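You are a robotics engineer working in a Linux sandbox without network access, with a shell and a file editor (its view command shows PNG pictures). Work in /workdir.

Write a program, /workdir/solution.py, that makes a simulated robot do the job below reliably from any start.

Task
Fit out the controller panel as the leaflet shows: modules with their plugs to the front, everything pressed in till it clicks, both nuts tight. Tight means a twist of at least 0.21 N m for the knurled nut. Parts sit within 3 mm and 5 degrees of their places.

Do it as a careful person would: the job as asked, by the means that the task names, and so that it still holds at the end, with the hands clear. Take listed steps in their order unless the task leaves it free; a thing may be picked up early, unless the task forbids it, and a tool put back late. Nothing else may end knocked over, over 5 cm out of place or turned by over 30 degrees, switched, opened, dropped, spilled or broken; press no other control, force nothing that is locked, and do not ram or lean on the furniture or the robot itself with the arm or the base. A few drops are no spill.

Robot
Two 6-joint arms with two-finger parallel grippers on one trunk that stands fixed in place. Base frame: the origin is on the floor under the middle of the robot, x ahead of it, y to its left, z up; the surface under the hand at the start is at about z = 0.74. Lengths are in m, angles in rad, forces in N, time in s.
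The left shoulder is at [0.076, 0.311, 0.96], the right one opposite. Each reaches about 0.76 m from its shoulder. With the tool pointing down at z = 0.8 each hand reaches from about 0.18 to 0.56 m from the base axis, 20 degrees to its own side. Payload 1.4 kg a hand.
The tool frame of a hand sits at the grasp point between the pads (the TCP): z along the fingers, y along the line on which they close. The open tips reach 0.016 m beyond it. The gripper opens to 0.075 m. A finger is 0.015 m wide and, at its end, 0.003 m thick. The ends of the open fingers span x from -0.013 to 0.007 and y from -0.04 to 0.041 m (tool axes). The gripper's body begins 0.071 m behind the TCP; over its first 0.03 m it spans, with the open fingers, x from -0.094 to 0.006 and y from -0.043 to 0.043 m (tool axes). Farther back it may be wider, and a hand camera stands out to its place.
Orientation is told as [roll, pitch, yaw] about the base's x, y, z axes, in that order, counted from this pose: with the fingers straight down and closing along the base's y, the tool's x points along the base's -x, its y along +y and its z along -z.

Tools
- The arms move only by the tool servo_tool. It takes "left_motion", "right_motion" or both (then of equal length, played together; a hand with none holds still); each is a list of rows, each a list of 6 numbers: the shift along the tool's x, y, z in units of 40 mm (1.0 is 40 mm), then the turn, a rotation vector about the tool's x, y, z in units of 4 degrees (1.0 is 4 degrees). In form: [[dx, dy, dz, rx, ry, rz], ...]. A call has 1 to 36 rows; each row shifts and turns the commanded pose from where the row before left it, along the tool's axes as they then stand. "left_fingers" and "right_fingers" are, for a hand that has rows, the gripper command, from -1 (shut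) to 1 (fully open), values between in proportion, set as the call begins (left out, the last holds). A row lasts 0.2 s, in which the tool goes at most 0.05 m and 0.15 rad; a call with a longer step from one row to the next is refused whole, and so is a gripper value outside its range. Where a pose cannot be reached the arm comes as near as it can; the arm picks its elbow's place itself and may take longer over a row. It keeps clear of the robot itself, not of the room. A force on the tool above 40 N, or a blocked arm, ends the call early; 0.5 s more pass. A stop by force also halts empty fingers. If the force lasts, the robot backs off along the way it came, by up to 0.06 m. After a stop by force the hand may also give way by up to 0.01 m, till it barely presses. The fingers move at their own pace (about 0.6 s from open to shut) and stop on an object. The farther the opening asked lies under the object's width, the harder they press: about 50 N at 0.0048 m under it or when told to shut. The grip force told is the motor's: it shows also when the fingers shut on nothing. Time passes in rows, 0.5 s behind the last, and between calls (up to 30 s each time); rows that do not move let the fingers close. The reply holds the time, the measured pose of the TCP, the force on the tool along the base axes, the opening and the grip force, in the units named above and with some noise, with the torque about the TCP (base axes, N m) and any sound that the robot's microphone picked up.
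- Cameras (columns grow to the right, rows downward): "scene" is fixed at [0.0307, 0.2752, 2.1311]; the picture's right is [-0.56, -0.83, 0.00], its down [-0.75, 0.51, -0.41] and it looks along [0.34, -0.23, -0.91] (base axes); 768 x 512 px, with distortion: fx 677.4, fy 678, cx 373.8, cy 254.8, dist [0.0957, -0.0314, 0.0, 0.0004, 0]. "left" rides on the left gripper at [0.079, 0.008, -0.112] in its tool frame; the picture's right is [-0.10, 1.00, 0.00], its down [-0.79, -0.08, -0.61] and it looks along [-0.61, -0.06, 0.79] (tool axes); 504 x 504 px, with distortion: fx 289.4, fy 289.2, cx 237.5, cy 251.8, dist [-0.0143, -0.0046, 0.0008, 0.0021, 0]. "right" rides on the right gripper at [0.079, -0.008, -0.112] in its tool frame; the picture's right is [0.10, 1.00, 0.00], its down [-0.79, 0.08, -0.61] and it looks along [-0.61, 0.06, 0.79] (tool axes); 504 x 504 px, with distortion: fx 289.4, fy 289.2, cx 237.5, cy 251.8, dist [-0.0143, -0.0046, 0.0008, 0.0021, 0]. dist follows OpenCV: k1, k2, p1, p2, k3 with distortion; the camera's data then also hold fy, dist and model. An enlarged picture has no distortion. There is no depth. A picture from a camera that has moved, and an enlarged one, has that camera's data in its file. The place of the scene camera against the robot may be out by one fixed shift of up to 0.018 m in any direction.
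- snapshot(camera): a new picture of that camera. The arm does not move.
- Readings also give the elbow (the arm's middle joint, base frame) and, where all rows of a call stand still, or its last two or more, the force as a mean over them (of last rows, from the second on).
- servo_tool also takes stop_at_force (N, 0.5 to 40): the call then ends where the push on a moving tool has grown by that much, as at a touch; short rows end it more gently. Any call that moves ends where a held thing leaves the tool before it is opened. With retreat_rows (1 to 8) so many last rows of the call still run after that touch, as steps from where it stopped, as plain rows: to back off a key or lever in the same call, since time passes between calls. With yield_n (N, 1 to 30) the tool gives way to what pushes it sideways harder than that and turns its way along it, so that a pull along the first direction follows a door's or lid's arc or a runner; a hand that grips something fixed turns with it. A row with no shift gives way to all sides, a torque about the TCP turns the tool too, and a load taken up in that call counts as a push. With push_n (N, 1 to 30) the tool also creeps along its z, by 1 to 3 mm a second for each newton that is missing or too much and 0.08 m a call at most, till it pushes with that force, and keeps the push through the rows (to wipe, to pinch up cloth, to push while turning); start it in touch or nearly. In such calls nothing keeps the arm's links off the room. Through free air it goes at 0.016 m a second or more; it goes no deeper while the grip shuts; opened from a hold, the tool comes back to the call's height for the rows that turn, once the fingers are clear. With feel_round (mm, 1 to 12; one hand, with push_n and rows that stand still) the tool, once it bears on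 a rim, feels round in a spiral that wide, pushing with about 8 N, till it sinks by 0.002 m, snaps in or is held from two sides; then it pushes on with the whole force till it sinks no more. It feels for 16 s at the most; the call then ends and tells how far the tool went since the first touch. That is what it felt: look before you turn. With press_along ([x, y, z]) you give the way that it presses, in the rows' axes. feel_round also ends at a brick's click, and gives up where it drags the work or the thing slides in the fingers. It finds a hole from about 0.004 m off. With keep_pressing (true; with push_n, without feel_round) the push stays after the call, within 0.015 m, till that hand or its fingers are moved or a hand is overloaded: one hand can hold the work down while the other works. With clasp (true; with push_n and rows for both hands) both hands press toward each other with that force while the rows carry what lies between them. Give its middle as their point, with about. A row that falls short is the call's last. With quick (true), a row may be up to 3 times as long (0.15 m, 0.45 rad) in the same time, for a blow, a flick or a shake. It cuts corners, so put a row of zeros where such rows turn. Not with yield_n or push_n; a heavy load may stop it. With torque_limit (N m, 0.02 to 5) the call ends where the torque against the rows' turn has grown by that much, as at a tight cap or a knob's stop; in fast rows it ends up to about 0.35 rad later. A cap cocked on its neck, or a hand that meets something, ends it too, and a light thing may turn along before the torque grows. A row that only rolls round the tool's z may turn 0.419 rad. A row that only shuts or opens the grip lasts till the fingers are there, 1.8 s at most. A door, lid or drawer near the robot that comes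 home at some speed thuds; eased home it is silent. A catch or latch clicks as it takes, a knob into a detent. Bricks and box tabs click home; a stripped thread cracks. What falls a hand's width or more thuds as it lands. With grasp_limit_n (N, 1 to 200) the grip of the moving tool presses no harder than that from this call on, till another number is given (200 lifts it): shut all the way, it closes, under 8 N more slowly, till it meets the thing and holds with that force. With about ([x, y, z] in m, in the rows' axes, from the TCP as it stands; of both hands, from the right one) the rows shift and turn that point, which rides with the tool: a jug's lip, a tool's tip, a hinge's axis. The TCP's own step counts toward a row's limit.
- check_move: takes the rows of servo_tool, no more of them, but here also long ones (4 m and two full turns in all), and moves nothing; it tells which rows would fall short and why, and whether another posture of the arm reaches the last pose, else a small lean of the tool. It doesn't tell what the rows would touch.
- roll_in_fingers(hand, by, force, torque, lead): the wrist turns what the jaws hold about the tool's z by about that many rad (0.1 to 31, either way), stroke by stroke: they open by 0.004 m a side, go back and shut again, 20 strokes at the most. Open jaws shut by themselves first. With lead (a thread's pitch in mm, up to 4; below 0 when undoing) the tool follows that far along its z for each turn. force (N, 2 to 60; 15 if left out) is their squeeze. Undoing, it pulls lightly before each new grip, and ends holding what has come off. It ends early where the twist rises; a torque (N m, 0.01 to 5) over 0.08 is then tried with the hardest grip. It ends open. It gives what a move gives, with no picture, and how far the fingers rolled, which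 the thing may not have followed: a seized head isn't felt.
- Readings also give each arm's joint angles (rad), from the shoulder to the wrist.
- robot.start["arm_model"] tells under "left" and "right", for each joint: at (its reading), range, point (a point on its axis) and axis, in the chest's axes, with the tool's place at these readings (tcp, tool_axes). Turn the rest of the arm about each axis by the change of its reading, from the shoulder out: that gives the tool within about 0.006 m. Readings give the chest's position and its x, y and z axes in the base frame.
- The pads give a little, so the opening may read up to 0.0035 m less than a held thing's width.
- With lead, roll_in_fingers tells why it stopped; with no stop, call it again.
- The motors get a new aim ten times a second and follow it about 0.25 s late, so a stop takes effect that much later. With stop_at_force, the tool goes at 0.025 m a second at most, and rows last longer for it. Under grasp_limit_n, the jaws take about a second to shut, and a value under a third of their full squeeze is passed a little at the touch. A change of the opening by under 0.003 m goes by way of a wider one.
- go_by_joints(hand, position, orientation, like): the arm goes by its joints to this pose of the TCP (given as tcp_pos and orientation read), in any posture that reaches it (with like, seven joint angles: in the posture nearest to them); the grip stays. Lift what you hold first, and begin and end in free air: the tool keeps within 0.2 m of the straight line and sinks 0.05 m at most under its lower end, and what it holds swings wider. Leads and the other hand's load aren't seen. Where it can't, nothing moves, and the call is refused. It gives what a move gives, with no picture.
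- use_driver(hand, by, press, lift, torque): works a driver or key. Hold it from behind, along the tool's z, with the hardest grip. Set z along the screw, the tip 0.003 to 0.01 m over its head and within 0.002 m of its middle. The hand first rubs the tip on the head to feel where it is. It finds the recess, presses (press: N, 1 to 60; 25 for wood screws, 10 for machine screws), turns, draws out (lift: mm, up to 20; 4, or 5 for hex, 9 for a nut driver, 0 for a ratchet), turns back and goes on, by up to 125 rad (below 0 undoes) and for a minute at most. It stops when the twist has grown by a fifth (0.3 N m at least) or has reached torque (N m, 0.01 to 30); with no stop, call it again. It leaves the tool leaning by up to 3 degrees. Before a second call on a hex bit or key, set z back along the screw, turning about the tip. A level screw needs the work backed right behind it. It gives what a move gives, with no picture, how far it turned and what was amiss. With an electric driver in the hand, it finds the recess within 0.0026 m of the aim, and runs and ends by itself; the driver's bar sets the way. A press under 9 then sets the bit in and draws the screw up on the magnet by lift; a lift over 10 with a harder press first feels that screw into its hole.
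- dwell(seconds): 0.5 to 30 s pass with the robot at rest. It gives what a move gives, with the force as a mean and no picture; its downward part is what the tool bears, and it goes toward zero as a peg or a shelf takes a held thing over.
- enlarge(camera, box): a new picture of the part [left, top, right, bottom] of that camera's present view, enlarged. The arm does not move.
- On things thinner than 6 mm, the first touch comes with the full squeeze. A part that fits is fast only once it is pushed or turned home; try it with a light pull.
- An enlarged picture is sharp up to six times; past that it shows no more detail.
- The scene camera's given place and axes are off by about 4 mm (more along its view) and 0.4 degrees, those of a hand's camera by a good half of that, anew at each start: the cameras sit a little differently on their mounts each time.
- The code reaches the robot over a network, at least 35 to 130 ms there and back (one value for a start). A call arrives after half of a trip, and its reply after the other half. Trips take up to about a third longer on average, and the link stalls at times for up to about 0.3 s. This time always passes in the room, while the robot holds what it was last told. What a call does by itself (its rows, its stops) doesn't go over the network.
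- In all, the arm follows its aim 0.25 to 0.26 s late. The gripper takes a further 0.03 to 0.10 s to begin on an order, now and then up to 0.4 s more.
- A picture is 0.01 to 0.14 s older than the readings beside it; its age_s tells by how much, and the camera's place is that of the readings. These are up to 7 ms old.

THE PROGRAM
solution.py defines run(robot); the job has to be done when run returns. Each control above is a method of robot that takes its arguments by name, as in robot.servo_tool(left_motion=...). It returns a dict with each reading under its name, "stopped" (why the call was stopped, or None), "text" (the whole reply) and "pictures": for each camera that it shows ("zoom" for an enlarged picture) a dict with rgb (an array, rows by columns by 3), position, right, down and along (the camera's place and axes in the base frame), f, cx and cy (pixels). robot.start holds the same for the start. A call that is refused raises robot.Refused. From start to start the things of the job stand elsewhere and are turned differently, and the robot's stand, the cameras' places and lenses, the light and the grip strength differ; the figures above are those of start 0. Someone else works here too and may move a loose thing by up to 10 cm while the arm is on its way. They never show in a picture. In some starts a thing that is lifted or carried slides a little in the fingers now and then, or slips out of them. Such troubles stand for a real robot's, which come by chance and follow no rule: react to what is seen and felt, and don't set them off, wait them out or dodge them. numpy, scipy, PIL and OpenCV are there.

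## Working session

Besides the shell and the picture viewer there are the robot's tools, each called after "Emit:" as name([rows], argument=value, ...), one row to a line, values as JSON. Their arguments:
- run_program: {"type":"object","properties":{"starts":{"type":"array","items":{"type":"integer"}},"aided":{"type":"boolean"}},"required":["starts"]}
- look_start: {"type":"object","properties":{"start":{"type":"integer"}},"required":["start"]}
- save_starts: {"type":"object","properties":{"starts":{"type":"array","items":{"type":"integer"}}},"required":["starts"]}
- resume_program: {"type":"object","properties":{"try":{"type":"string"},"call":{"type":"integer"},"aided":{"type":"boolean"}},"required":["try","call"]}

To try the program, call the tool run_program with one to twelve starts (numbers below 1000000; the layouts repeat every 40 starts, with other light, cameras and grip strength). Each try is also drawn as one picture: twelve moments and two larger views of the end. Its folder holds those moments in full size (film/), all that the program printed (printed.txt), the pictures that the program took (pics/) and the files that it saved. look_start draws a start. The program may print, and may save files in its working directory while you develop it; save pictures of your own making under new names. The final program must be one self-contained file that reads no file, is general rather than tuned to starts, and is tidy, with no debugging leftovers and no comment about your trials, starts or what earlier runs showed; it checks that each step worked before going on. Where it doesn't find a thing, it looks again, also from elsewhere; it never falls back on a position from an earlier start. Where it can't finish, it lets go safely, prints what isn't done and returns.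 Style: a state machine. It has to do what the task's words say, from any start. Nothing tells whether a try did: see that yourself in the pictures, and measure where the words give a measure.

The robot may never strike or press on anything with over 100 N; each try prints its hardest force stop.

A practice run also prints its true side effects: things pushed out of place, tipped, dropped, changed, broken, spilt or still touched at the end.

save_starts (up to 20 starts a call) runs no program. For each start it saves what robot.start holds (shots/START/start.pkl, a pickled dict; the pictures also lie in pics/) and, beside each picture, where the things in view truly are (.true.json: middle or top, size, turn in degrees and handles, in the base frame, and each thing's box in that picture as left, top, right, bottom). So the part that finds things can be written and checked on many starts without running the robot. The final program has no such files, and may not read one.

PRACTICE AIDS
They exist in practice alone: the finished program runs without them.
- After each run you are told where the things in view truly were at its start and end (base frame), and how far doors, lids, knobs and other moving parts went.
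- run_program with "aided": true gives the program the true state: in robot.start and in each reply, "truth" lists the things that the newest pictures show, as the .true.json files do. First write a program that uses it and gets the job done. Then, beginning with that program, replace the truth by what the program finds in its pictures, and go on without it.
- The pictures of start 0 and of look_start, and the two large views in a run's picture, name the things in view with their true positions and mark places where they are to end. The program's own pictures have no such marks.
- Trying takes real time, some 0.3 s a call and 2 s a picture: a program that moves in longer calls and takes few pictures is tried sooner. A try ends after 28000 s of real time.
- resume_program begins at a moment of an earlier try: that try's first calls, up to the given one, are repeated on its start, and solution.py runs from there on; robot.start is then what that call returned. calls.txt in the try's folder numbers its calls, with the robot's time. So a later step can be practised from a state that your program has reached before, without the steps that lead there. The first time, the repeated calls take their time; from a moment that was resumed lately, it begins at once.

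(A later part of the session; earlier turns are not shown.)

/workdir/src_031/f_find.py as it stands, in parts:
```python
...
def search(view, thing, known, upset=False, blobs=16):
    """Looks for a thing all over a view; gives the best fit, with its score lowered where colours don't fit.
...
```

View /workdir/v/a.png

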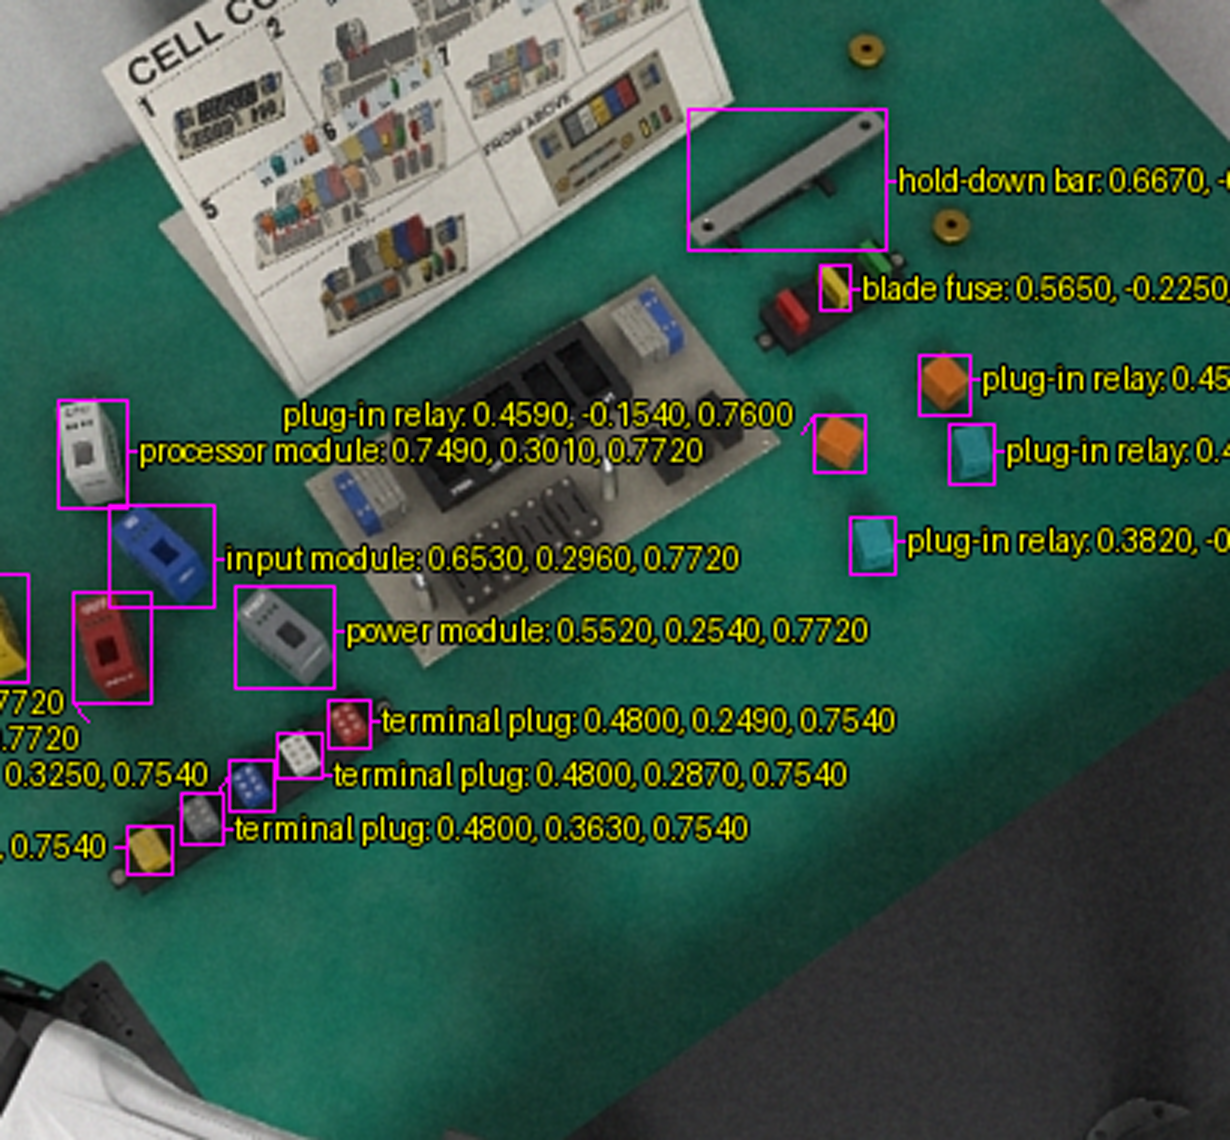

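```bash
cd /workdir; cat devtail.py | head -150; grep -n -A14 "== push red module" runs/031_start20/log.txt | cut -c1-200 | head -60
```

```text
# ======== development instrumentation (not part of the final program)
import pickle as _pickle, time as _time, traceback as _tb
_LOG = open('log.txt', 'w'); _REC = []; _N = [0]; _T = [0.0]; _LOOKS = []
np.set_printoptions(precision=1, suppress=True, linewidth=220)
def log(*a):
    print(f'[{_N[0]} {_T[0]:.0f}s]', *a, file=_LOG, flush=True)
def md(v): return np.r_[v[:3] * 1e3, v[3:] / DEG]
def pr(T): return np.r_[T[:3, 3] * 1e3, turn_of(T[:3, :3]) / DEG]
_STD = ('t:', 'left_', 'right_', 'chest ', 'left joints', 'right joints')
class Spy:
    def __init__(s, robot): s._r = robot; s.start = robot.start; s.Refused = robot.Refused
    def __getattr__(s, name):
        def call(**k):
            r = getattr(s._r, name)(**k); _N[0] += 1; _T[0] = r.get('t', _T[0])
            for shot in r.get('pictures', {}).values(): shot['call'] = _N[0]
            _REC.append((name, k, {a: b if a != 'pictures' else {c: {e: f for e, f in d.items() if e != 'rgb'} for c, d in b.items()} for a, b in r.items()}))
            extra = [l for l in r['text'].split('\n') if l and not l.startswith(_STD + ('stops so far',))]
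            if (extra and name not in ('snapshot', 'enlarge')) or r['stopped']: log('   >>', name, r['stopped'], ' | '.join(extra)[:400])
            return r
        return call
_pinit = Picture.__init__
def _pi(self, shot, *a, **k):
    _pinit(self, shot, *a, **k); self.call = shot.get('call', 0)
Picture.__init__ = _pi
_find = find_pose
def find_pose(pictures, shape, guess, doubt, pivot, others=(), **k):
    t = _time.process_time(); f = _find(pictures, shape, guess, doubt, pivot, others, **k)
    name = next((th.name for th in _THINGS if th.shape is shape), '?')
    own = apply(inv(guess), pivot)
    log(f'   fit#{len(_LOOKS)} {name} {f.score:.2f}/{f.count} d', md(np.r_[apply(f.pose, own) - pivot, gap(guess, f.pose)[3:]]), 'prior', md(np.sqrt(np.diag(doubt))), 'post', md(np.sqrt(np.diag(f.doubt))) if f.doubt is not None else None, f'{_time.process_time() - t:.1f}s')
    _LOOKS.append(dict(name=name, pics=[(p.call, p.pose.copy(), p.grain) for p in pictures], shape=(shape.solids, shape.edges), guess=guess, doubt=doubt, pivot=pivot, pose=f.pose, score=f.score, post=f.doubt, others=[(o.solids, T, s) for o, T, s in others]))
    return f
_correct = Arm.correct; _FIX = []
def _co(self, thing, fit, point):
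    _FIX.append(dict(side=self.side, name=thing.name, q=self.q.copy(), sense=self.sense.copy(), seen=inv(self.pose) @ fit.pose, pose=thing.pose.copy(), post=fit.doubt, point=point, call=_N[0], aim=self.aim.copy()))
    return _correct(self, thing, fit, point)
Arm.correct = _co
_THINGS = []
_hinit = Hand.__init__
def _hi(self, robot, side, things):
    global _THINGS
    _THINGS = things; _hinit(self, robot, side, things)
Hand.__init__ = _hi
def _desc(m, part):
    if m is None: return 'NONE'
    G = m.target @ m.held; lean = np.degrees(np.arccos(-G[2, 2])); hd = lambda T: np.degrees(np.arctan2(-T[0, 1], T[1, 1]))
    tip = apply(m.held, FINGER_TIP * MM) / MM
    return (f"{m.hand.side} lean {lean:.0f} " + (f"from {hd(part.pose @ m.entry):.0f} " if part.pose is not None else '') + f"to {hd(G):.0f} tip {tip.round(0)} skew {np.degrees(np.linalg.norm(gap(m.entry, m.held)[3:])):.0f} "
            + (f'seat dz {(m.target[2, 3] - part.goal[2, 3]) / MM:.0f}' if np.linalg.norm(m.target[:2, 3] - part.goal[:2, 3]) < .01 else f'stand {pr(m.target)}') + f' cost {m.cost:.1f}')
def _wrap(name):
    inner = getattr(Job, name)
    def state(self):
        log(f'== {name}', self.part.name if self.part else ''); _STATE[:] = self, name
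        t = _time.process_time(); nxt = inner(self); h = self.hand
        if name in ('take_stock', 'find', 'tour', 'look_around'):
            log('   ', ' | '.join(f'{th.name} {None if th.pose is None else pr(th.pose).round(0)}' for th in self.things if name == 'take_stock' or th is self.part or th.pose is None))
        if name in ('plan', 'carry'): log('   ', self.part.name, _desc(self.move, self.part))
        if nxt == self.drag: log('    tug', self.tug.hand.side, 'tool', pr(self.tug.tool), 'hooked', self.tug.hooked, 'spot', self.tug.spot * 1e3, 'way', self.tug.way * 1e3, 'cost', round(self.tug.cost, 1), 'bar', pr(self.part.pose))
        if name in ('fitted', 'calibrate'): log('    errors', *[(a.side[0], (a.offsets(a.q, 0.) * 1e3).round(), (a.errors[18:] * 1e3).round()) for a in self.hands])
        if name == 'drag' and self.part.pose is not None: log('    bar now', pr(self.part.pose))
        if name == 'land' and self.miss is not None: log('    miss', md(self.miss), 'F', h.reading('wrist_force'))
        if name == 'push': log('    read', md(self.part.off_seat(h.pose @ h.hold)))
        if name == 'push' and h.heard('snap'): h.load_in_place()
        if name == 'regrip' and h.load: log('    regripped', round(h.opening, 1), 'depth', round(64 - apply(inv(h.hold), PAD * MM)[:, 2].min() * 1e3, 1), 'miss', md(self.miss))
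        if name == 'pick' and h.load: log('    opening', round(h.opening, 1), 'hold vs plan', pr(self.move.held @ h.hold))
        if name in ('screw', 'reach_nut') and self.heights: log('    height', round(self.heights[-1], 2), 'start err', md(gap(self.strokes.start(self.heights[-1]), h.pose)))
        if name == 'check' and self.part.pose is not None: log('    off seat', md(self.part.off_seat(self.part.pose)))
        if _time.process_time() - t > 4: log(f'    cpu {_time.process_time() - t:.0f}s')
        if _T[0] > _LIMIT[0]: raise SystemExit
        return nxt
    state.__name__ = name; setattr(Job, name, state)
_finish = Job.finish
def _skip(self):
    if not self.waiting or self.panel.pose is None or not _SKIP: return _finish(self)
    log('!!!! GIVING UP on', self.waiting[0].name); print('gave up on', self.waiting[0].name)
    self.tries.clear(); h = self.hand
    if h is not None:
        with contextlib.suppress(Trouble):
            if h.load: self.set_down()
        with contextlib.suppress(Trouble):
            h.load = None; h.send(h.q + h.lag[:, 0], min(h.opening + 12, 75), grasp_limit_n=200); h.glide([h.aloft(raised(h.pose, .03))], .5)
    p = self.waiting.pop(0)
    self.waiting[:] = [o for o in self.waiting if not (p.kind is MODULE and o.kind is PLUG and o.colour == p.colour)]
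    return self.choose
_skip.__name__ = 'finish'; Job.finish = _skip
for _n, _f in list(vars(Job).items()):
    if callable(_f) and getattr(_f, '__code__', None) is not None and _f.__code__.co_argcount == 1 and _n not in ('run', 'scene_view', 'all_views', 'measure_nut', 'way_home') and not _n.startswith('_'): _wrap(_n)
_search = search_views
def search_views(views, thing, known, upset=False):
    f, v = _search(views, thing, known, upset); log(f'   search {thing.name} {f.score:.2f}', *([] if f.pose is None else [f'v{views.index(v)}/{len(views)}', f.count, (f.pose[:3, 3] * 1e3).round(), 'up', (f.pose[2, :3] * 100).round(), f'L{v.lightness(thing.shape, f.pose):.2f}'])); return f, v
_oinit = Overview.__init__; _VIEWS = []
def _oi(self, pictures, doubt, gripper=None, **k):
    _oinit(self, pictures, doubt, gripper, **k); _VIEWS.append(dict(call=_N[0], pics=[(p.call, p.pose.copy()) for p in pictures], doubt=doubt, tool=None if gripper is None else gripper[1]))
Overview.__init__ = _oi
_lip = Hand.load_in_place
def _li(self):
    p = _lip(self); log('    in place', None if p is None else md(self.load.off_seat(p))); return p
Hand.load_in_place = _li
_tight = Strokes.tighten
def _ti(self):
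    h = self.hand; n = len(_REC); ok = _tight(self); s = h.side
    log('    tighten', round(ok, 2), 'head', [round(np.degrees(r[s + '_orientation'][2]), 1) for _, _, r in _REC[n:]], 'open', [round(r[s + '_opening'] * 1e3, 1) for _, _, r in _REC[n:]], 'Tz', [r[s + '_wrist_torque'][2] for _, _, r in _REC[n:]]); return ok
Strokes.tighten = _ti
_dp = Descent.press
def _pp(self, force, step, steer=(0, 0), wiggle=0.0, twist=0.0):
    h = self.hand; a = h.pose; _dp(self, force, step, steer, wiggle, twist)
    W = np.linalg.solve(h.chain.jacobian(h.q, self.point).T, (h.aim - h.q - self.lead) * STIFFNESS)
    log(f'    pressed {h.side[0]} lean {np.degrees(np.arccos(-a[2, 2])):.0f} asked {force:.1f} step', np.asarray(step) * 1e3, 'got', W[:3], 'moved', md(gap(a, h.pose)))
Descent.press = _pp
_sh = Job.still_home
def _shm(self, part):
    ok = _sh(self, part); log('    still home', part.name, ok, None if part.pose is None else md(part.off_seat(part.pose))); return ok
Job.still_home = _shm
_sc = Hand.sight_closely
def _scl(self, part, picture):
    a = part.pose; ok = _sc(self, part, picture)
    if np.linalg.norm(gap(a, part.pose)[3:]) > .5: log('    ATTITUDE changed', md(gap(a, part.pose)))
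    return ok
Hand.sight_closely = _scl
_tr = Trouble.__init__
def _tro(self, *a): _tr(self, *a); log('    TROUBLE', *a)
Trouble.__init__ = _tro
_LIMIT = [2700]; _SKIP = True
def _start_number(robot):
    p = np.array(robot.start['pictures']['scene']['position'])
    return next((n for n, q in _STARTS.items() if np.linalg.norm(p - q) < 1e-3), None)
_survey = Job.take_stock
def _sv(self):
    nxt = _survey(self); n = _start_number(self.robot); keep = _PLAN.get(n); _LIMIT[0] = 1000 if n in _TOSS else 2700
    if keep is not None and len(self.waiting) == 20: self.waiting[:] = [self.waiting[i] for i in keep]
    return nxt
_sv.__name__ = 'take_stock'; Job.take_stock = _sv
_run = run
def run(robot):
    try: _run(Spy(robot))
    except SystemExit: print('dev time limit')
    except Exception: log(_tb.format_exc()); print(_tb.format_exc()[-600:])
    finally: _pickle.dump(dict(start={a: b for a, b in robot.start.items() if a != 'pictures'}, rec=_REC, looks=_LOOKS, fix=_FIX, views=_VIEWS), open('rec.pkl', 'wb'))
# ---- deliberate drops (practice only)
_DROPPED = set(); _STATE = [None, None]
_hsend = Hand.send
def _ds(self, aims, opening=None, still=0, **k):
    job, state = _STATE; aims = np.array(aims).reshape(-1, 6)
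    if self.load and job is not None and _DROPS and _start_number(job.robot) in _DROPS and id(self.load) not in _DROPPED and len(aims) > 3:
        rng = np.random.default_rng(_start_number(job.robot) * 100 + job.parts.index(self.load) + _SEED)
        where = 'pick' if rng.random() < .45 else 'later'
        if state == 'pick' and where == 'pick' or state in ('hover', 'set_down'):
            _DROPPED.add(id(self.load)); n = max(1, int(len(aims) * (rng.uniform(.4, 1) if state == 'pick' else rng.uniform(.15, .6))))
256:[215 292s] == push red module
257-[216 295s]     pressed l lean 55 asked 7.0 step [0. 0. 0.] got [-6.3  5.7 -2.3] moved [ 0.6 -0.2 -2.3  0.  -0.1  0.2]
258-[217 295s]    fit#101 panel 0.79/424 d [-1.2  0.3 -1.2  0.5 -0.1  0. ] prior [2.  2.  2.  0.6 0.6 0.6] post [0.1 0.  0.1 0.1 0.1 0.1] 0.5s
259-[217 295s]    fit#102 red module 0.99/123 d [ 0.3  0.1 -0.2  0.4  0.5  0.1] prior [1.  0.6 1.  0.7 1.  0.7] post [0.4 0.2 0.2 0.1 0.5 0.5] 0.0s
260-[217 295s]     in place [0.1 0.1 6.6 6.1 0.7 0.1]
261-[217 295s]     read [-1.1  0.3  5.4  6.6  0.6  0.2]
262-[217 295s] == regrip red module
263-[221 300s]    fit#103 red module 0.98/133 d [ 1.8 -0.8 -0.6 -0.1  1.   0.4] prior [2. 2. 2. 2. 2. 2.] post [0.5 0.3 0.2 0.1 0.5 0.6] 0.0s
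264-[223 301s]    fit#104 red module 0.97/133 d [ 0.4 -0.   0.1 -0.   0.5  0.2] prior [2. 2. 2. 2. 2. 2.] post [0.5 0.3 0.2 0.1 0.5 0.6] 0.0s
265-[225 303s]    fit#105 red module 0.99/131 d [ 0.1  0.2  0.8 -0.  -0.4 -0.3] prior [2. 2. 2. 2. 2. 2.] post [0.5 0.3 0.2 0.1 0.6 0.7] 0.0s
266-[227 304s]    fit#106 red module 0.95/132 d [ 1.2  0.4 -0.   0.   1.2  0.3] prior [2. 2. 2. 2. 2. 2.] post [0.2 0.3 0.1 0.1 0.2 0.7] 0.0s
267-[229 305s]    fit#107 panel 0.68/488 d [-1.1 -0.1  0.9  0.1  0.1  0. ] prior [1.4 1.9 1.7 0.3 0.3 0.3] post [0.1 0.  0.1 0.1 0.1 0.1] 0.5s
268-[229 305s]    fit#108 red module 0.95/122 d [-1.1 -0.1 -0.9  0.7 -0.7  0.1] prior [2.  0.6 2.  0.7 2.  0.7] post [0.6 0.2 0.2 0.1 0.6 0.5] 0.0s
269-[229 305s]     regripped 26.8 depth 1.4 miss [ 0.3 -0.2 -4.6  6.7  2.1  0.4]
270:[229 305s] == push red module
271-[230 309s]    >> servo_tool None heard: snap
272-[230 309s]     pressed l lean 56 asked 16.0 step [ 0.  0. -8.] got [ 7.3 -5.5 -0.9] moved [-3.8  9.1 -8.7 -5.9 -2.8 -0.5]
273-[230 309s]     read [ 0.3  0.9 -3.7  0.7 -0.7 -0. ]
274-[231 309s]    fit#109 panel 0.79/389 d [-2.   1.4 -3.1  0.4  0.4  0. ] prior [2.  2.  2.  0.6 0.6 0.6] post [0.1 0.1 0.1 0.1 0.1 0.1] 0.5s
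275-[231 309s]    fit#110 red module 0.98/121 d [-0.7 -0.1  0.7  0.5 -0.   0.1] prior [1.  0.6 1.  0.7 1.  0.7] post [0.2 0.2 0.1 0.1 0.2 0.5] 0.0s
276-[231 309s]     in place [ 1.7 -0.6  0.2  0.2 -1.1 -0.1]
277-[231 309s] == let_go red module
278-[234 313s] == check red module
279-[235 313s]    fit#111 panel 0.62/286 d [ 0.2  1.   0.5  0.  -0.  -0.1] prior [1.8 2.1 2.1 0.4 0.3 0.3] post [0.2 0.1 0.1 0.1 0.1 0.2] 0.4s
280-[235 313s]    fit#112 red module 0.91/121 d [ 0.5 -0.6 -0.5  0.5  0.2  0.2] prior [1. 1. 3. 2. 2. 2.] post [0.4 0.3 0.2 0.2 0.4 0.6] 0.0s
281-[235 313s]     off seat [ 0.5 -0.6 -0.5  0.5  0.2  0.2]
282-[235 313s] == fitted red module
283-[235 313s]     errors ('l', array([-3., -1., 12., -2., 27., -0.]), array([-12.,  -3.,  -2.])) ('r', array([  2.,   2.,   6.,  32., -34.,  -1.]), array([ 0., -3.,  1.]))
284-[235 313s] == choose red module
```

```bash
cd /workdir; sed -n 140,270p src/c_parts.py; sed -n '/^class Descent/,/^class Strokes/p' src/*.py
```

```text
class Thing:
    """Something on the table, with its pose and the doubt about that pose as far as they are known."""

    def __init__(self, name, shape, loose=False):
        self.name, self.shape, self.loose = name, shape, loose
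        self.pose = self.doubt = self.lightness = None

    def lies(self, pose, doubt=None):
        self.pose, self.doubt = pose, doubt
        return self


class Part(Thing):
    """A part to be fitted, with its seat in the panel's frame."""

    def __init__(self, kind, colour, panel, x, y, rim, yaw=0.0):
        super().__init__(f"{colour} {kind.name}", kind.make(PAINT[colour]), True)
        self.kind, self.colour, self.panel = kind, colour, panel
        self.seat = shift(x, y, rim - kind.foot) @ yawed(yaw)
        self.clicked = False

    def lies(self, pose, doubt=None):
        """Notes where it is. The bar is the same either side up.
        A nut on its rim has its x axis upward, and one on its head has it toward the robot."""
        if self.kind is BAR and pose is not None and pose[2, 2] < 0:
            pose = pose @ shift(z=BAR.height) @ frame(R=TOOL_DOWN)
        if self.kind is NUT and pose is not None and pose[2, 2] < 0.7:
            x, y, _ = pose[2, :3] if pose[2, 2] > -0.7 else -pose[0, :3]
            pose = pose @ yawed(np.arctan2(y, x))
        return super().lies(pose, doubt)

    def from_afar(self):
        """The part as it is sought: grey looks like white in a dimmer light, and a relay's black rim doesn't show."""
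        part = Part(self.kind, self.colour.replace("grey", "white"), self.panel, 0, 0, 0)
        if self.kind is RELAY:
            part.shape.edges = [edge for edge in part.shape.edges if tuple(edge[12:15]) != PAINT["black"]]
        return part

    @property
    def goal(self):
        return self.panel.pose @ self.seat

    @property
    def middle(self):
        return apply(self.pose, self.shape.solids[0][2].mean(0))

    @property
    def footing(self):
        """Its pose as it would be if it lay level, unless it leans on something. The bar keeps only its slope."""
        righting = turn_between(self.pose[:3, :3] @ upward_axis(self.pose), UP)
        level = nudged(self.pose, np.r_[0, 0, 0, righting], self.middle)
        low, level_low = (apply(pose, self.shape.corners)[:, 2].min() for pose in (self.pose, level))
        if self.kind is not BAR:
            leans = np.linalg.norm(righting) > 8 * DEG
            return raised(self.pose, max(TABLE_Z - low, 0)) if leans else raised(level, max(low, TABLE_Z) - level_low)
        if level_low < TABLE_Z + 4.5 * MM:
            return raised(level, TABLE_Z - level_low)
        along = self.pose[:3, 0]
        return nudged(self.pose, np.r_[0, 0, 0, along * (along @ righting)], self.middle)

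    @property
    def on_table(self):
        return apply(self.footing, self.shape.solids[0][2])[:, 2].min() < TABLE_Z + 4.5 * MM

    @property
    def started(self):
        """Whether it stands in its socket or on its stud, be it home or not."""
        off = self.off_seat(self.pose)
        return (np.abs(off[:2]).max() < 4 * MM and off[2] < 0.93 * self.kind.touch * MM
                and np.linalg.norm(off[3:]) < 12 * DEG)

    def nearest_seat(self, pose):
        """The seat, turned as near to a pose as the part's symmetry lets it be."""
        yaw = yaw_of(inv(self.goal) @ pose)
        return self.goal @ yawed(yaw - (wrapped(yaw, self.kind.period) if self.kind.period else 0))

    def off_seat(self, pose):
        return gap(self.nearest_seat(pose), pose)


def parts_list(panel):
    """The parts in the leaflet's order."""
    colours = ("grey", "white", "yellow", "blue", "red")
    modules = [Part(MODULE, colour, panel, *bay) for colour, bay in zip(colours, BAYS)]
    plugs = [Part(PLUG, colour, panel, x + MODULE_SOCKET, y, z - MODULE.foot + MODULE.height)
             for colour, (x, y, z) in zip(colours, BAYS)]
    relays = [Part(RELAY, colour, panel, *socket)
              for colour, socket in zip(("orange", "teal", "teal", "orange"), RELAY_SOCKETS)]
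    fuses = [Part(FUSE, colour, panel, *holder) for colour, holder in zip(("yellow", "green", "red"), FUSE_HOLDERS)]
    bar = Part(BAR, "tin", panel, *np.mean(STUDS, 0), STUD_SHOULDER, np.pi / 2)
    nuts = [Part(NUT, "brass", panel, *stud, STUD_SHOULDER + BAR.height) for stud in STUDS]
    return modules + plugs + relays + fuses + [bar] + nuts


# ---------------------------------------------------------------- the gripper (mm, in the tool's frame)

FINGER_TIP = np.array([7.0, 0.0, 16.0])
PAD = np.array([(x, 0, z) for x in np.arange(-23, 7.1, 1.5) for z in np.arange(-14, 16.1, 1.5)
                if x > max(-15 + 0.91 * (z - 3.7), -15 + 0.6 * (z - 3.7))])


@functools.lru_cache(maxsize=None)
def gripper_shape(opening, camera=True, berth=0):
    """The gripper at an opening in whole millimetres, with or without its camera, which may be given a berth."""
    shape = Shape()
    knee = [(7.2, 0, -11.3), (7.2, 7.5, -11.3), (-24, 0, -11.3), (-24, 7.5, -11.3)]
    tip = [(7, 0, 16), (7, 2.9, 16), (-3.8, 0, 16), (-3.8, 2.9, 16), (-15, 0, 3.7), (-15, 5, 3.7)]
    root = [(7.2, 0, -66), (7.2, 26, -66), (7.2, 26, -55), (-42, 0, -40), (-75, 0, -66), (-75, 26, -66)]
    for side, piece in itertools.product((-1, 1), (tip + knee, knee + root)):
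        shape.hull([(x, side * (y + opening / 2), z) for x, y, z in piece])
    shape.box((-94, 8), around(0, 45), (-101, -64), None)
    shape.box((-80, -8), around(0, 36), (-190, -101), None)
    if not camera:
        return shape
    shape.box((-8, 70), around(0, 12), (-135, -105), None)
    cube = np.array(list(itertools.product(around(0, 14 + berth), around(0, 22 + berth), around(-12, 14 + berth))))
    return shape.hull(cube @ turn([0, -37.6 * DEG, 0]).T + (79, 0, -112))


def finger_edges(opening):
    """Those edges of the two fingers that the hand's camera sees."""
    shape = Shape()
    outline = np.array([(-41.6, 0, -40), (-14.9, 0, 3.7), (-3.75, 0, 15.8), (7, 0, 16), (7, 2.84, 16),
                        (7.2, 7.5, -11.3), (7.2, 25.7, -55)]) * MM
    for side in (-1, 1):
        line = (outline + (0, opening / 2, 0)) * (1, side, 1)
        for i, ends in enumerate(zip(line, line[1:])):
            face = (0, -side, 0) if i < 3 else (1, 0, 0)
            shape.edge(*ends[::-side], face, face, PAINT["black"], 0, True)
    return shape
class Descent:
    """A short way straight down onto a pose of the tool. It is run again and again in the same manner,
    so that the joints' friction errs alike each time and the miss that was seen can be taken out."""

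    SPOTS = np.mgrid[-16:17, -16:17].transpose(1, 2, 0) * 0.25 * MM

    def __init__(self, hand, goal, point):
        self.hand, self.point = hand, point
        self.path = hand.solve(np.array([raised(goal, height * MM) for height in (14, 10, 6, 2, -2)]))
        self.jacobian = hand.chain.jacobian(self.path[-1], point)
        travel = self.path[-1] - self.path[0]
        leftward = self.jacobian[:2].T @ [np.sin(self.path[-1, 0]), np.cos(self.path[-1, 0])]
        way = np.sign(np.where(np.abs(travel) > 6e-3, travel, leftward + travel))
        rest, width = hand.lag.T
        self.lead = self.friction = rest + width * way
        self.swing = way * (2 * width + np.where(np.abs(travel) > 6e-3, 0, 8e-3))
        self.runs = 0
        # For each spot near the goal, the odds that the hole is truly there; and the spot to try next.
        self.odds = np.exp(-(self.SPOTS ** 2 / (1.3 * MM, 0.9 * MM) / (2.6 * MM, 1.8 * MM)).sum(-1))
        self.spot = np.zeros(2)

    def pushing(self, force, torque=(0, 0, 0), step=(0, 0, 0)):
        """The aim at which the tool, moved on by a step, pushes with this force."""
        return (self.path[-1] + self.lead + np.linalg.solve(self.jacobian, np.r_[step, 0, 0, 0])
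                + self.hand.bend(self.path[-1], force, self.point, torque))

    def run(self, force=3.0):
        hand, top = self.hand, self.path[0] + self.lead
        rising = [hand.q + hand.lag[:, 0], (hand.q + self.path[0]) / 2 + self.lead - 0.7 * self.swing]
        hand.send(rising[self.runs == 0:] + [top - self.swing, top - self.swing, top - self.swing / 3]
                  + list(self.path + self.lead) + [self.pushing(-share * force * UP) for share in (0.5, 1)])
        self.runs += 1

    def take_out(self, miss):
        """Notes that the part didn't go in at this miss, and aims the next run at the likeliest spot."""
        self.odds *= 1 - 0.9 * np.exp(-(np.linalg.norm(self.SPOTS - miss[:2], axis=-1) / MM) ** 4)
        self.spot = self.SPOTS.reshape(-1, 2)[ndimage.gaussian_filter(self.odds, 2.5).argmax()]
        error = np.r_[miss[:2] - self.spot, 0, miss[3:]] * (0.9 if self.runs < 2 else 0.7)
        offset = self.jacobian @ (self.lead - self.friction) - error
        limit = np.repeat([14 * MM, 9 * DEG], 3)
        self.lead = self.friction + np.linalg.solve(self.jacobian, np.clip(offset, -limit, limit))

    def press(self, force, step, steer=(0, 0), wiggle=0.0, twist=0.0):
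        """Pushes down with a force that swells and ebbs again, while the tool moves on by a step.
        It steers and wiggles sideways by so many newtons, and twists to and fro by so many newton metres."""
        swell = np.r_[0, 0.25, 0.5, 0.75, 0.95, [1, 0.92] * (4 if wiggle else 1), 1]
        aims = []
        for i, (grown, share) in enumerate(zip(swell, np.linspace(0, 1, len(swell)))):
            sway = wiggle * (share < 1) * np.array([np.sin(1.25 * i), 0.7 * np.sin(0.75 * i)])
            aims.append(self.pushing((*(np.multiply(steer, 1 - share) + sway), -4 - (force - 4) * grown),
                                     UP * twist * np.sin(0.9 * i) * (share < 1), np.multiply(step, min(1, i / 3))))
        aims += [self.pushing(-ebb * UP, step=step) for ebb in np.linspace(force, 3, 4)[1:]]
        with contextlib.suppress(Blocked):
            self.hand.send(aims)


class Strokes:
```

```bash
cd /workdir; cat > q20.py <<'EOF'
import sys,glob,re
for d in sorted(glob.glob(f'runs/{sys.argv[1]}_start*')):
    try: L=open(d+'/log.txt').read().split('\n')
    except Exception: continue
    print(d); cur=None; press=off=inp=None; st=None
    for l in L:
        m=re.search(r'== (\w+) (.*)',l)
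        if m: st,cur=m.groups()
        if 'pressed' in l: press=st+' '+l.split('pressed')[1].split('step')[0]; inp=None
        if 'in place' in l: inp=l.split('in place')[1]
        if 'off seat' in l: off=l.split('off seat')[1]
        if m and st=='fitted' and re.search(sys.argv[2],cur): print(f'  {cur:14s}',press,'| inplace',inp,'| check',off)
        if 'still home' in l and re.search(sys.argv[2],l): print('    ',l.split('still home')[1])
EOF
python q20.py 031 'red module|blue module|red plug|white plug|white module' | cut -c1-170
```

```text
runs/031_start165
  white module   push  l lean 41 asked 16.0  | inplace  [-0.1 -0.2 -0.1  0.1  0.1 -0.2] | check  [-0.5  0.1  0.8  1.5 -0.3 -0.2]
  blue module    push  l lean 50 asked 16.0  | inplace  [ 1.5 -0.5 -0.2  0.2 -0.6  0.5] | check  [ 1.2 -0.4 -0.4  1.3  0.4  0.1]
  red module     push  l lean 54 asked 16.0  | inplace  [-0.5  0.   0.7  0.9 -0.2  0.3] | check  [ 0.8 -0.4  0.4  2.1 -0.4  0.2]
  white plug     push  l lean 36 asked 16.0  | inplace  [-0.2  0.1 -0.1  0.2  0.5  0.2] | check  [-0.2  0.1  0.  -0.1  0.6  0.6]
  red plug       push  l lean 50 asked 16.0  | inplace  [-0.2  0.   0.5  0.2  0.3  0.4] | check  [ 0.6 -0.1 -0.2 -0.4  1.8  0.1]
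      white plug True [0.  1.  0.5 0.2 1.1 1.9]
      red plug True [-0.1 -0.3  0.8 -0.2  0.9  0.1]
runs/031_start20
  white module   push  l lean 56 asked 16.0  | inplace  [ 1.1 -0.2  0.4  0.6 -0.7  0.2] | check  [ 1.5 -0.7 -0.3  2.  -0.2  0. ]
  blue module    push  l lean 53 asked 20.0  | inplace  [-1.5 -0.1 -1.1  0.8  0.4 -0.4] | check  [ 0.4 -0.2  0.7  1.8 -1.2 -0.2]
  red module     push  l lean 56 asked 16.0  | inplace  [ 1.7 -0.6  0.2  0.2 -1.1 -0.1] | check  [ 0.5 -0.6 -0.5  0.5  0.2  0.2]
  white plug     push  l lean 35 asked 16.0  | inplace  [ 0.4 -0.1 -0.3 -0.3  0.8 -0.2] | check  [ 0.1 -0.7  0.9 -0.2 -3.7 -2.5]
  red plug       push  l lean 53 asked 16.0  | inplace  [-0.7 -0.1 -0.2  0.8  1.1  0.8] | check  [ 1.  -0.   0.2  0.3  0.1  1.6]
      white plug True [-0.2  0.8  1.7  0.3 -2.4  0.7]
      red plug True [-0.1 -0.2  0.8  0.2  0.5  0.9]
runs/031_start21
  white module   push  l lean 45 asked 16.0  | inplace  [ 0.2 -0.2  0.3  0.6 -0.3  0.6] | check  [-0.6  0.1  0.7  1.8  0.4  0.2]
  blue module    push  l lean 44 asked 16.0  | inplace  [ 0.3 -0.2  0.1  0.5  0.3  0.1] | check  [ 0.4 -0.2  0.3  1.7  0.3  0.1]
  red module     push  l lean 54 asked 16.0  | inplace  [-0.1 -0.3  0.1  0.9  0.5  0.4] | check  [ 0.8 -0.3  0.2  2.5  0.1  0.4]
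  white plug     push  l lean 40 asked 16.0  | inplace  [-0.   0.1 -0.1 -0.2  0.3  0.2] | check  [-0.2  0.2 -0.1  0.6  0.5  0.4]
  red plug       push  l lean 55 asked 16.0  | inplace  [ 1.1 -0.2 -0.9  0.   0.1 -0.2] | check  [ 0.3 -0.   0.9 -1.4 -1.7 -0.3]
      white plug True [ 0.   0.1  1.1 -0.2 -0.2  0. ]
      red plug True [-0.3 -0.3  1.  -0.4 -1.9  0. ]
runs/031_start22
  white module   push  l lean 66 asked 16.0  | inplace  [ 0.9 -0.8 -0.3  0.2 -0.2 -0.3] | check  [-0.2  0.2  0.7  1.7  0.3 -0.1]
  blue module    push  r lean 44 asked 16.0  | inplace  [-0.  -0.   0.2  0.5  0.4 -0.5] | check  [ 1.1 -0.6 -0.8  1.5  0.1 -0.5]
  red module     push  l lean 63 asked 24.0  | inplace  [ 2.5 -0.6  2.2 -0.1 -0.8  0.4] | check  [-0.4 -0.3 -2.2  2.2  4.2  0.5]
  white plug     push  l lean 40 asked 16.0  | inplace  [ 0.9 -0.3 -0.4 -0.4  0.7 -1.2] | check  [ 0.8 -0.2 -0.5  0.1  0.8 -0.6]
  red plug       push  l lean 58 asked 16.0  | inplace  [-0.1 -0.   0.3  0.3 -2.2  0.3] | check  [ 1.   0.   0.2 -0.6  0.5  0.6]
      white plug True [ 0.1 -0.3  0.5 -0.2  1.3 -0.5]
      red plug True [-0.2 -0.3  1.2 -0.3 -0.8 -0.1]
runs/031_start23
  white module   push  l lean 46 asked 16.0  | inplace  [ 0.4 -0.4 -0.3 -0.  -0.1  0.4] | check  [-0.2  0.1  0.6  1.3 -0.3  0.1]
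  blue module    push  l lean 59 asked 20.0  | inplace  [ 0.7 -0.1  0.3  0.4 -0.7  0.2] | check  [ 1.1 -0.3  0.6  1.9 -1.2  0.4]
  red module     press  l lean 61 asked 16.0  | inplace None | check  [-0.7 -0.1 -1.6 -0.4  2.8  0.4]
  white plug     push  l lean 40 asked 16.0  | inplace  [ 0.2  0.1  0.1  0.5  0.  -0. ] | check  [ 0.3 -2.9 -0.3  0.9  0.9 -0.1]
  red plug       push  l lean 56 asked 16.0  | inplace  [-0.4  0.2 -0.2 -0.   0.6 -0.2] | check  [ 0.7 -0.   0.2 -0.6  0.7 -0.4]
      white plug True [0.2 0.6 0.5 0.5 1.6 1.1]
      red plug True [ 0.1 -0.3  0.5 -0.3  1.3 -0.6]
runs/031_start24
  white module   push  l lean 46 asked 16.0  | inplace  [ 0.1 -0.4  0.1  0.  -0.2 -0.2] | check  [ 1.6 -1.  -0.9  2.4 -0.4 -0.1]
  blue module    push  l lean 50 asked 16.0  | inplace  [ 0.8 -0.4 -0.3 -0.  -0.4 -0.1] | check  [ 0.6 -0.3 -0.4  1.1 -0.3  0. ]
  red module     push  l lean 54 asked 16.0  | inplace  [-0.7 -0.1  0.8  0.8 -0.2  0.1] | check  [ 1.  -0.4  0.3  2.6 -0.9  0. ]
  white plug     push  l lean 40 asked 16.0  | inplace  [ 0.1 -0.  -0.4  0.2  1.2  0.9] | check  [-0.3 -0.1 -0.2 -0.1  0.5  0.9]
  red plug       push  l lean 50 asked 16.0  | inplace  [ 0.4  0.  -0.   0.  -0.5 -0.4] | check  [ 1.1  0.1 -0.1 -0.2  1.3 -0.2]
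      white plug True [ 0.2 -0.2  0.5 -0.3  1.5  0.4]
      red plug True [-0.  -0.2  0.5 -0.2 -0.1 -0.6]
runs/031_start25
  white module   push  l lean 59 asked 16.0  | inplace  [ 3.4 -0.5 -0.3  0.8 -1.9  0.7] | check  [-0.2  0.   0.6  1.2 -0.1  0.2]
  blue module    push  r lean 41 asked 16.0  | inplace  [ 0.1 -0.1 -0.   0.9 -0.1 -0.4] | check  [ 1.3 -0.9 -1.7  1.   0.1 -0.5]
  red module     push  l lean 58 asked 16.0  | inplace  [ 1.4 -0.4  0.1  0.5 -0.9  0.4] | check  [ 0.8 -0.9 -1.3  1.1  1.2 -0.2]
  white plug     push  l lean 41 asked 16.0  | inplace  [ 0.2  0.2 -0.2  0.2  0.8  0.6] | check  [ 1.5 -1.7 -0.5  1.  -1.8  0.3]
  red plug       push  l lean 56 asked 16.0  | inplace  [ 0.4  0.   0.   0.3 -0.8  0.6] | check  [ 1.1  0.   0.2 -0.1 -3.1  0.5]
      white plug True [ 0.1  0.   0.3 -0.8 -0.   1.9]
      red plug True [-0.2 -0.6  1.  -0.  -0.2  0.6]
runs/031_start26
  white module   push  l lean 58 asked 16.0  | inplace  [ 2.  -0.1  0.3  0.4 -1.1 -0.3] | check  [ 0.2 -0.1  0.6  2.1 -0.1 -0.2]
  blue module    push  l lean 52 asked 16.0  | inplace  [-0.3 -0.4  0.  -0.7  0.2 -0.1] | check  [ 1.4 -0.6 -0.7  1.3  0.3 -0.4]
  red module     push  l lean 55 asked 16.0  | inplace  [ 0.8 -0.3  0.2  0.6  0.1  0.4] | check  [ 1.1 -0.9 -1.6  1.7  1.8  0.2]
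  white plug     push  l lean 40 asked 16.0  | inplace  [-0.   0.2 -0.1  0.9  1.   0.9] | check  [-0.1  0.1 -0.  -0.5  0.3  0.8]
  red plug       push  l lean 54 asked 16.0  | inplace  [0.  0.1 0.2 1.3 0.5 1.5] | check  [ 1.2 -0.   0.3  0.6 -0.   1. ]
      white plug True [ 0.   0.1  0.6 -0.4  1.2  0.4]
      red plug True [ 0.1  0.1  1.2  0.1 -0.1  0.1]
runs/031_start27
  white module   push  l lean 57 asked 16.0  | inplace  [ 1.1 -0.3  0.4  0.7 -0.9 -0.4] | check  [ 0.8 -0.5  0.1  2.3 -0.2 -0.2]
  blue module    push  r lean 40 asked 20.0  | inplace  [-1.   0.2  1.1  0.7  0.8 -0.4] | check  [ 1.9 -1.4 -3.1  1.4  0.1 -0.4]
  red module     push  l lean 56 asked 16.0  | inplace  [ 0.  -0.3 -0.2  0.2  1.2  0.1] | check  [ 0.4 -0.9 -1.3  1.9  1.4 -0.4]
  white plug     push  l lean 37 asked 16.0  | inplace  [-0.  -0.1 -0.5  0.6  0.4 -1.1] | check  [-0.2 -0.1 -0.3  0.4  0.6 -0.9]
  red plug       push  l lean 49 asked 16.0  | inplace  [ 0.6  0.1  0.1  1.  -0.7  0. ] | check  [ 1.1  0.1 -0.   0.6  0.3  0. ]
      white plug True [-0.1 -0.1  0.7 -0.3  1.2 -0.6]
      red plug True [ 0.2 -0.   0.6  0.1  1.1 -0.3]
runs/031_start28
  white module   push  l lean 41 asked 16.0  | inplace  [-0.1  0.   0.5  0.9 -0.   0.6] | check  [-0.5  0.3  1.   1.5  0.2  0.4]
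  blue module    push  l lean 56 asked 20.0  | inplace  [ 0.8 -0.6  0.1 -0.2  0.1 -0.1] | check  [ 0.9 -0.5 -0.5  0.7  0.   0.3]
  red module     push  l lean 57 asked 16.0  | inplace  [ 1.3 -0.2  0.5  1.1 -0.3  0.1] | check  [ 1.1 -0.7 -0.5  2.3  0.8 -0.2]
  white plug     push  l lean 36 asked 16.0  | inplace  [ 0.1 -0.3 -0.4  0.6  0.9 -0.9] | check  [-0.2 -0.3 -0.5  0.   0.9 -0.4]
  red plug       push  l lean 53 asked 16.0  | inplace  [ 0.6 -0.  -0.2  0.1  0.2 -0. ] | check  [ 0.6  0.1  0.6  0.4 -3.7  0.1]
      white plug True [ 0.1 -0.3  0.8 -0.1  1.2 -0.1]
      red plug True [-0.1 -0.5  1.1  0.6 -0.5 -0.2]
runs/031_start29
  white module   push  l lean 71 asked 16.0  | inplace  [ 0.2 -0.7 -0.5 -0.1  0.6 -0.1] | check  [ 1.1 -0.4 -1.2  0.   0.9  1.3]
  blue module    push  r lean 45 asked 16.0  | inplace  [-0.3  0.3  0.4  0.4 -0.  -0.3] | check  [ 0.1 -0.   0.1  0.4 -0.4 -0.6]
  red module     push  l lean 57 asked 16.0  | inplace  [ 1.3 -0.6  0.2  0.3 -0.6  0.1] | check  [ 1.3 -0.7 -0.6  1.1  0.1  0.3]
  white plug     push  l lean 39 asked 16.0  | inplace  [ 0.5  0.1 -0.2 -0.2  0.9  0.2] | check  [-0.2 -0.  -0.1 -0.6  0.3  0.2]
  red plug       push  l lean 56 asked 16.0  | inplace  [-0.2 -0.1 -0.1  0.1  0.2 -0.1] | check  [ 0.9  0.   0.6 -0.7  0.5  0.9]
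      white plug True [ 0.1 -0.1  0.4 -0.7  1.5  0.4]
      red plug True [ 0.1 -0.3  0.7 -0.5  0.   0.6]
runs/031_start9
```

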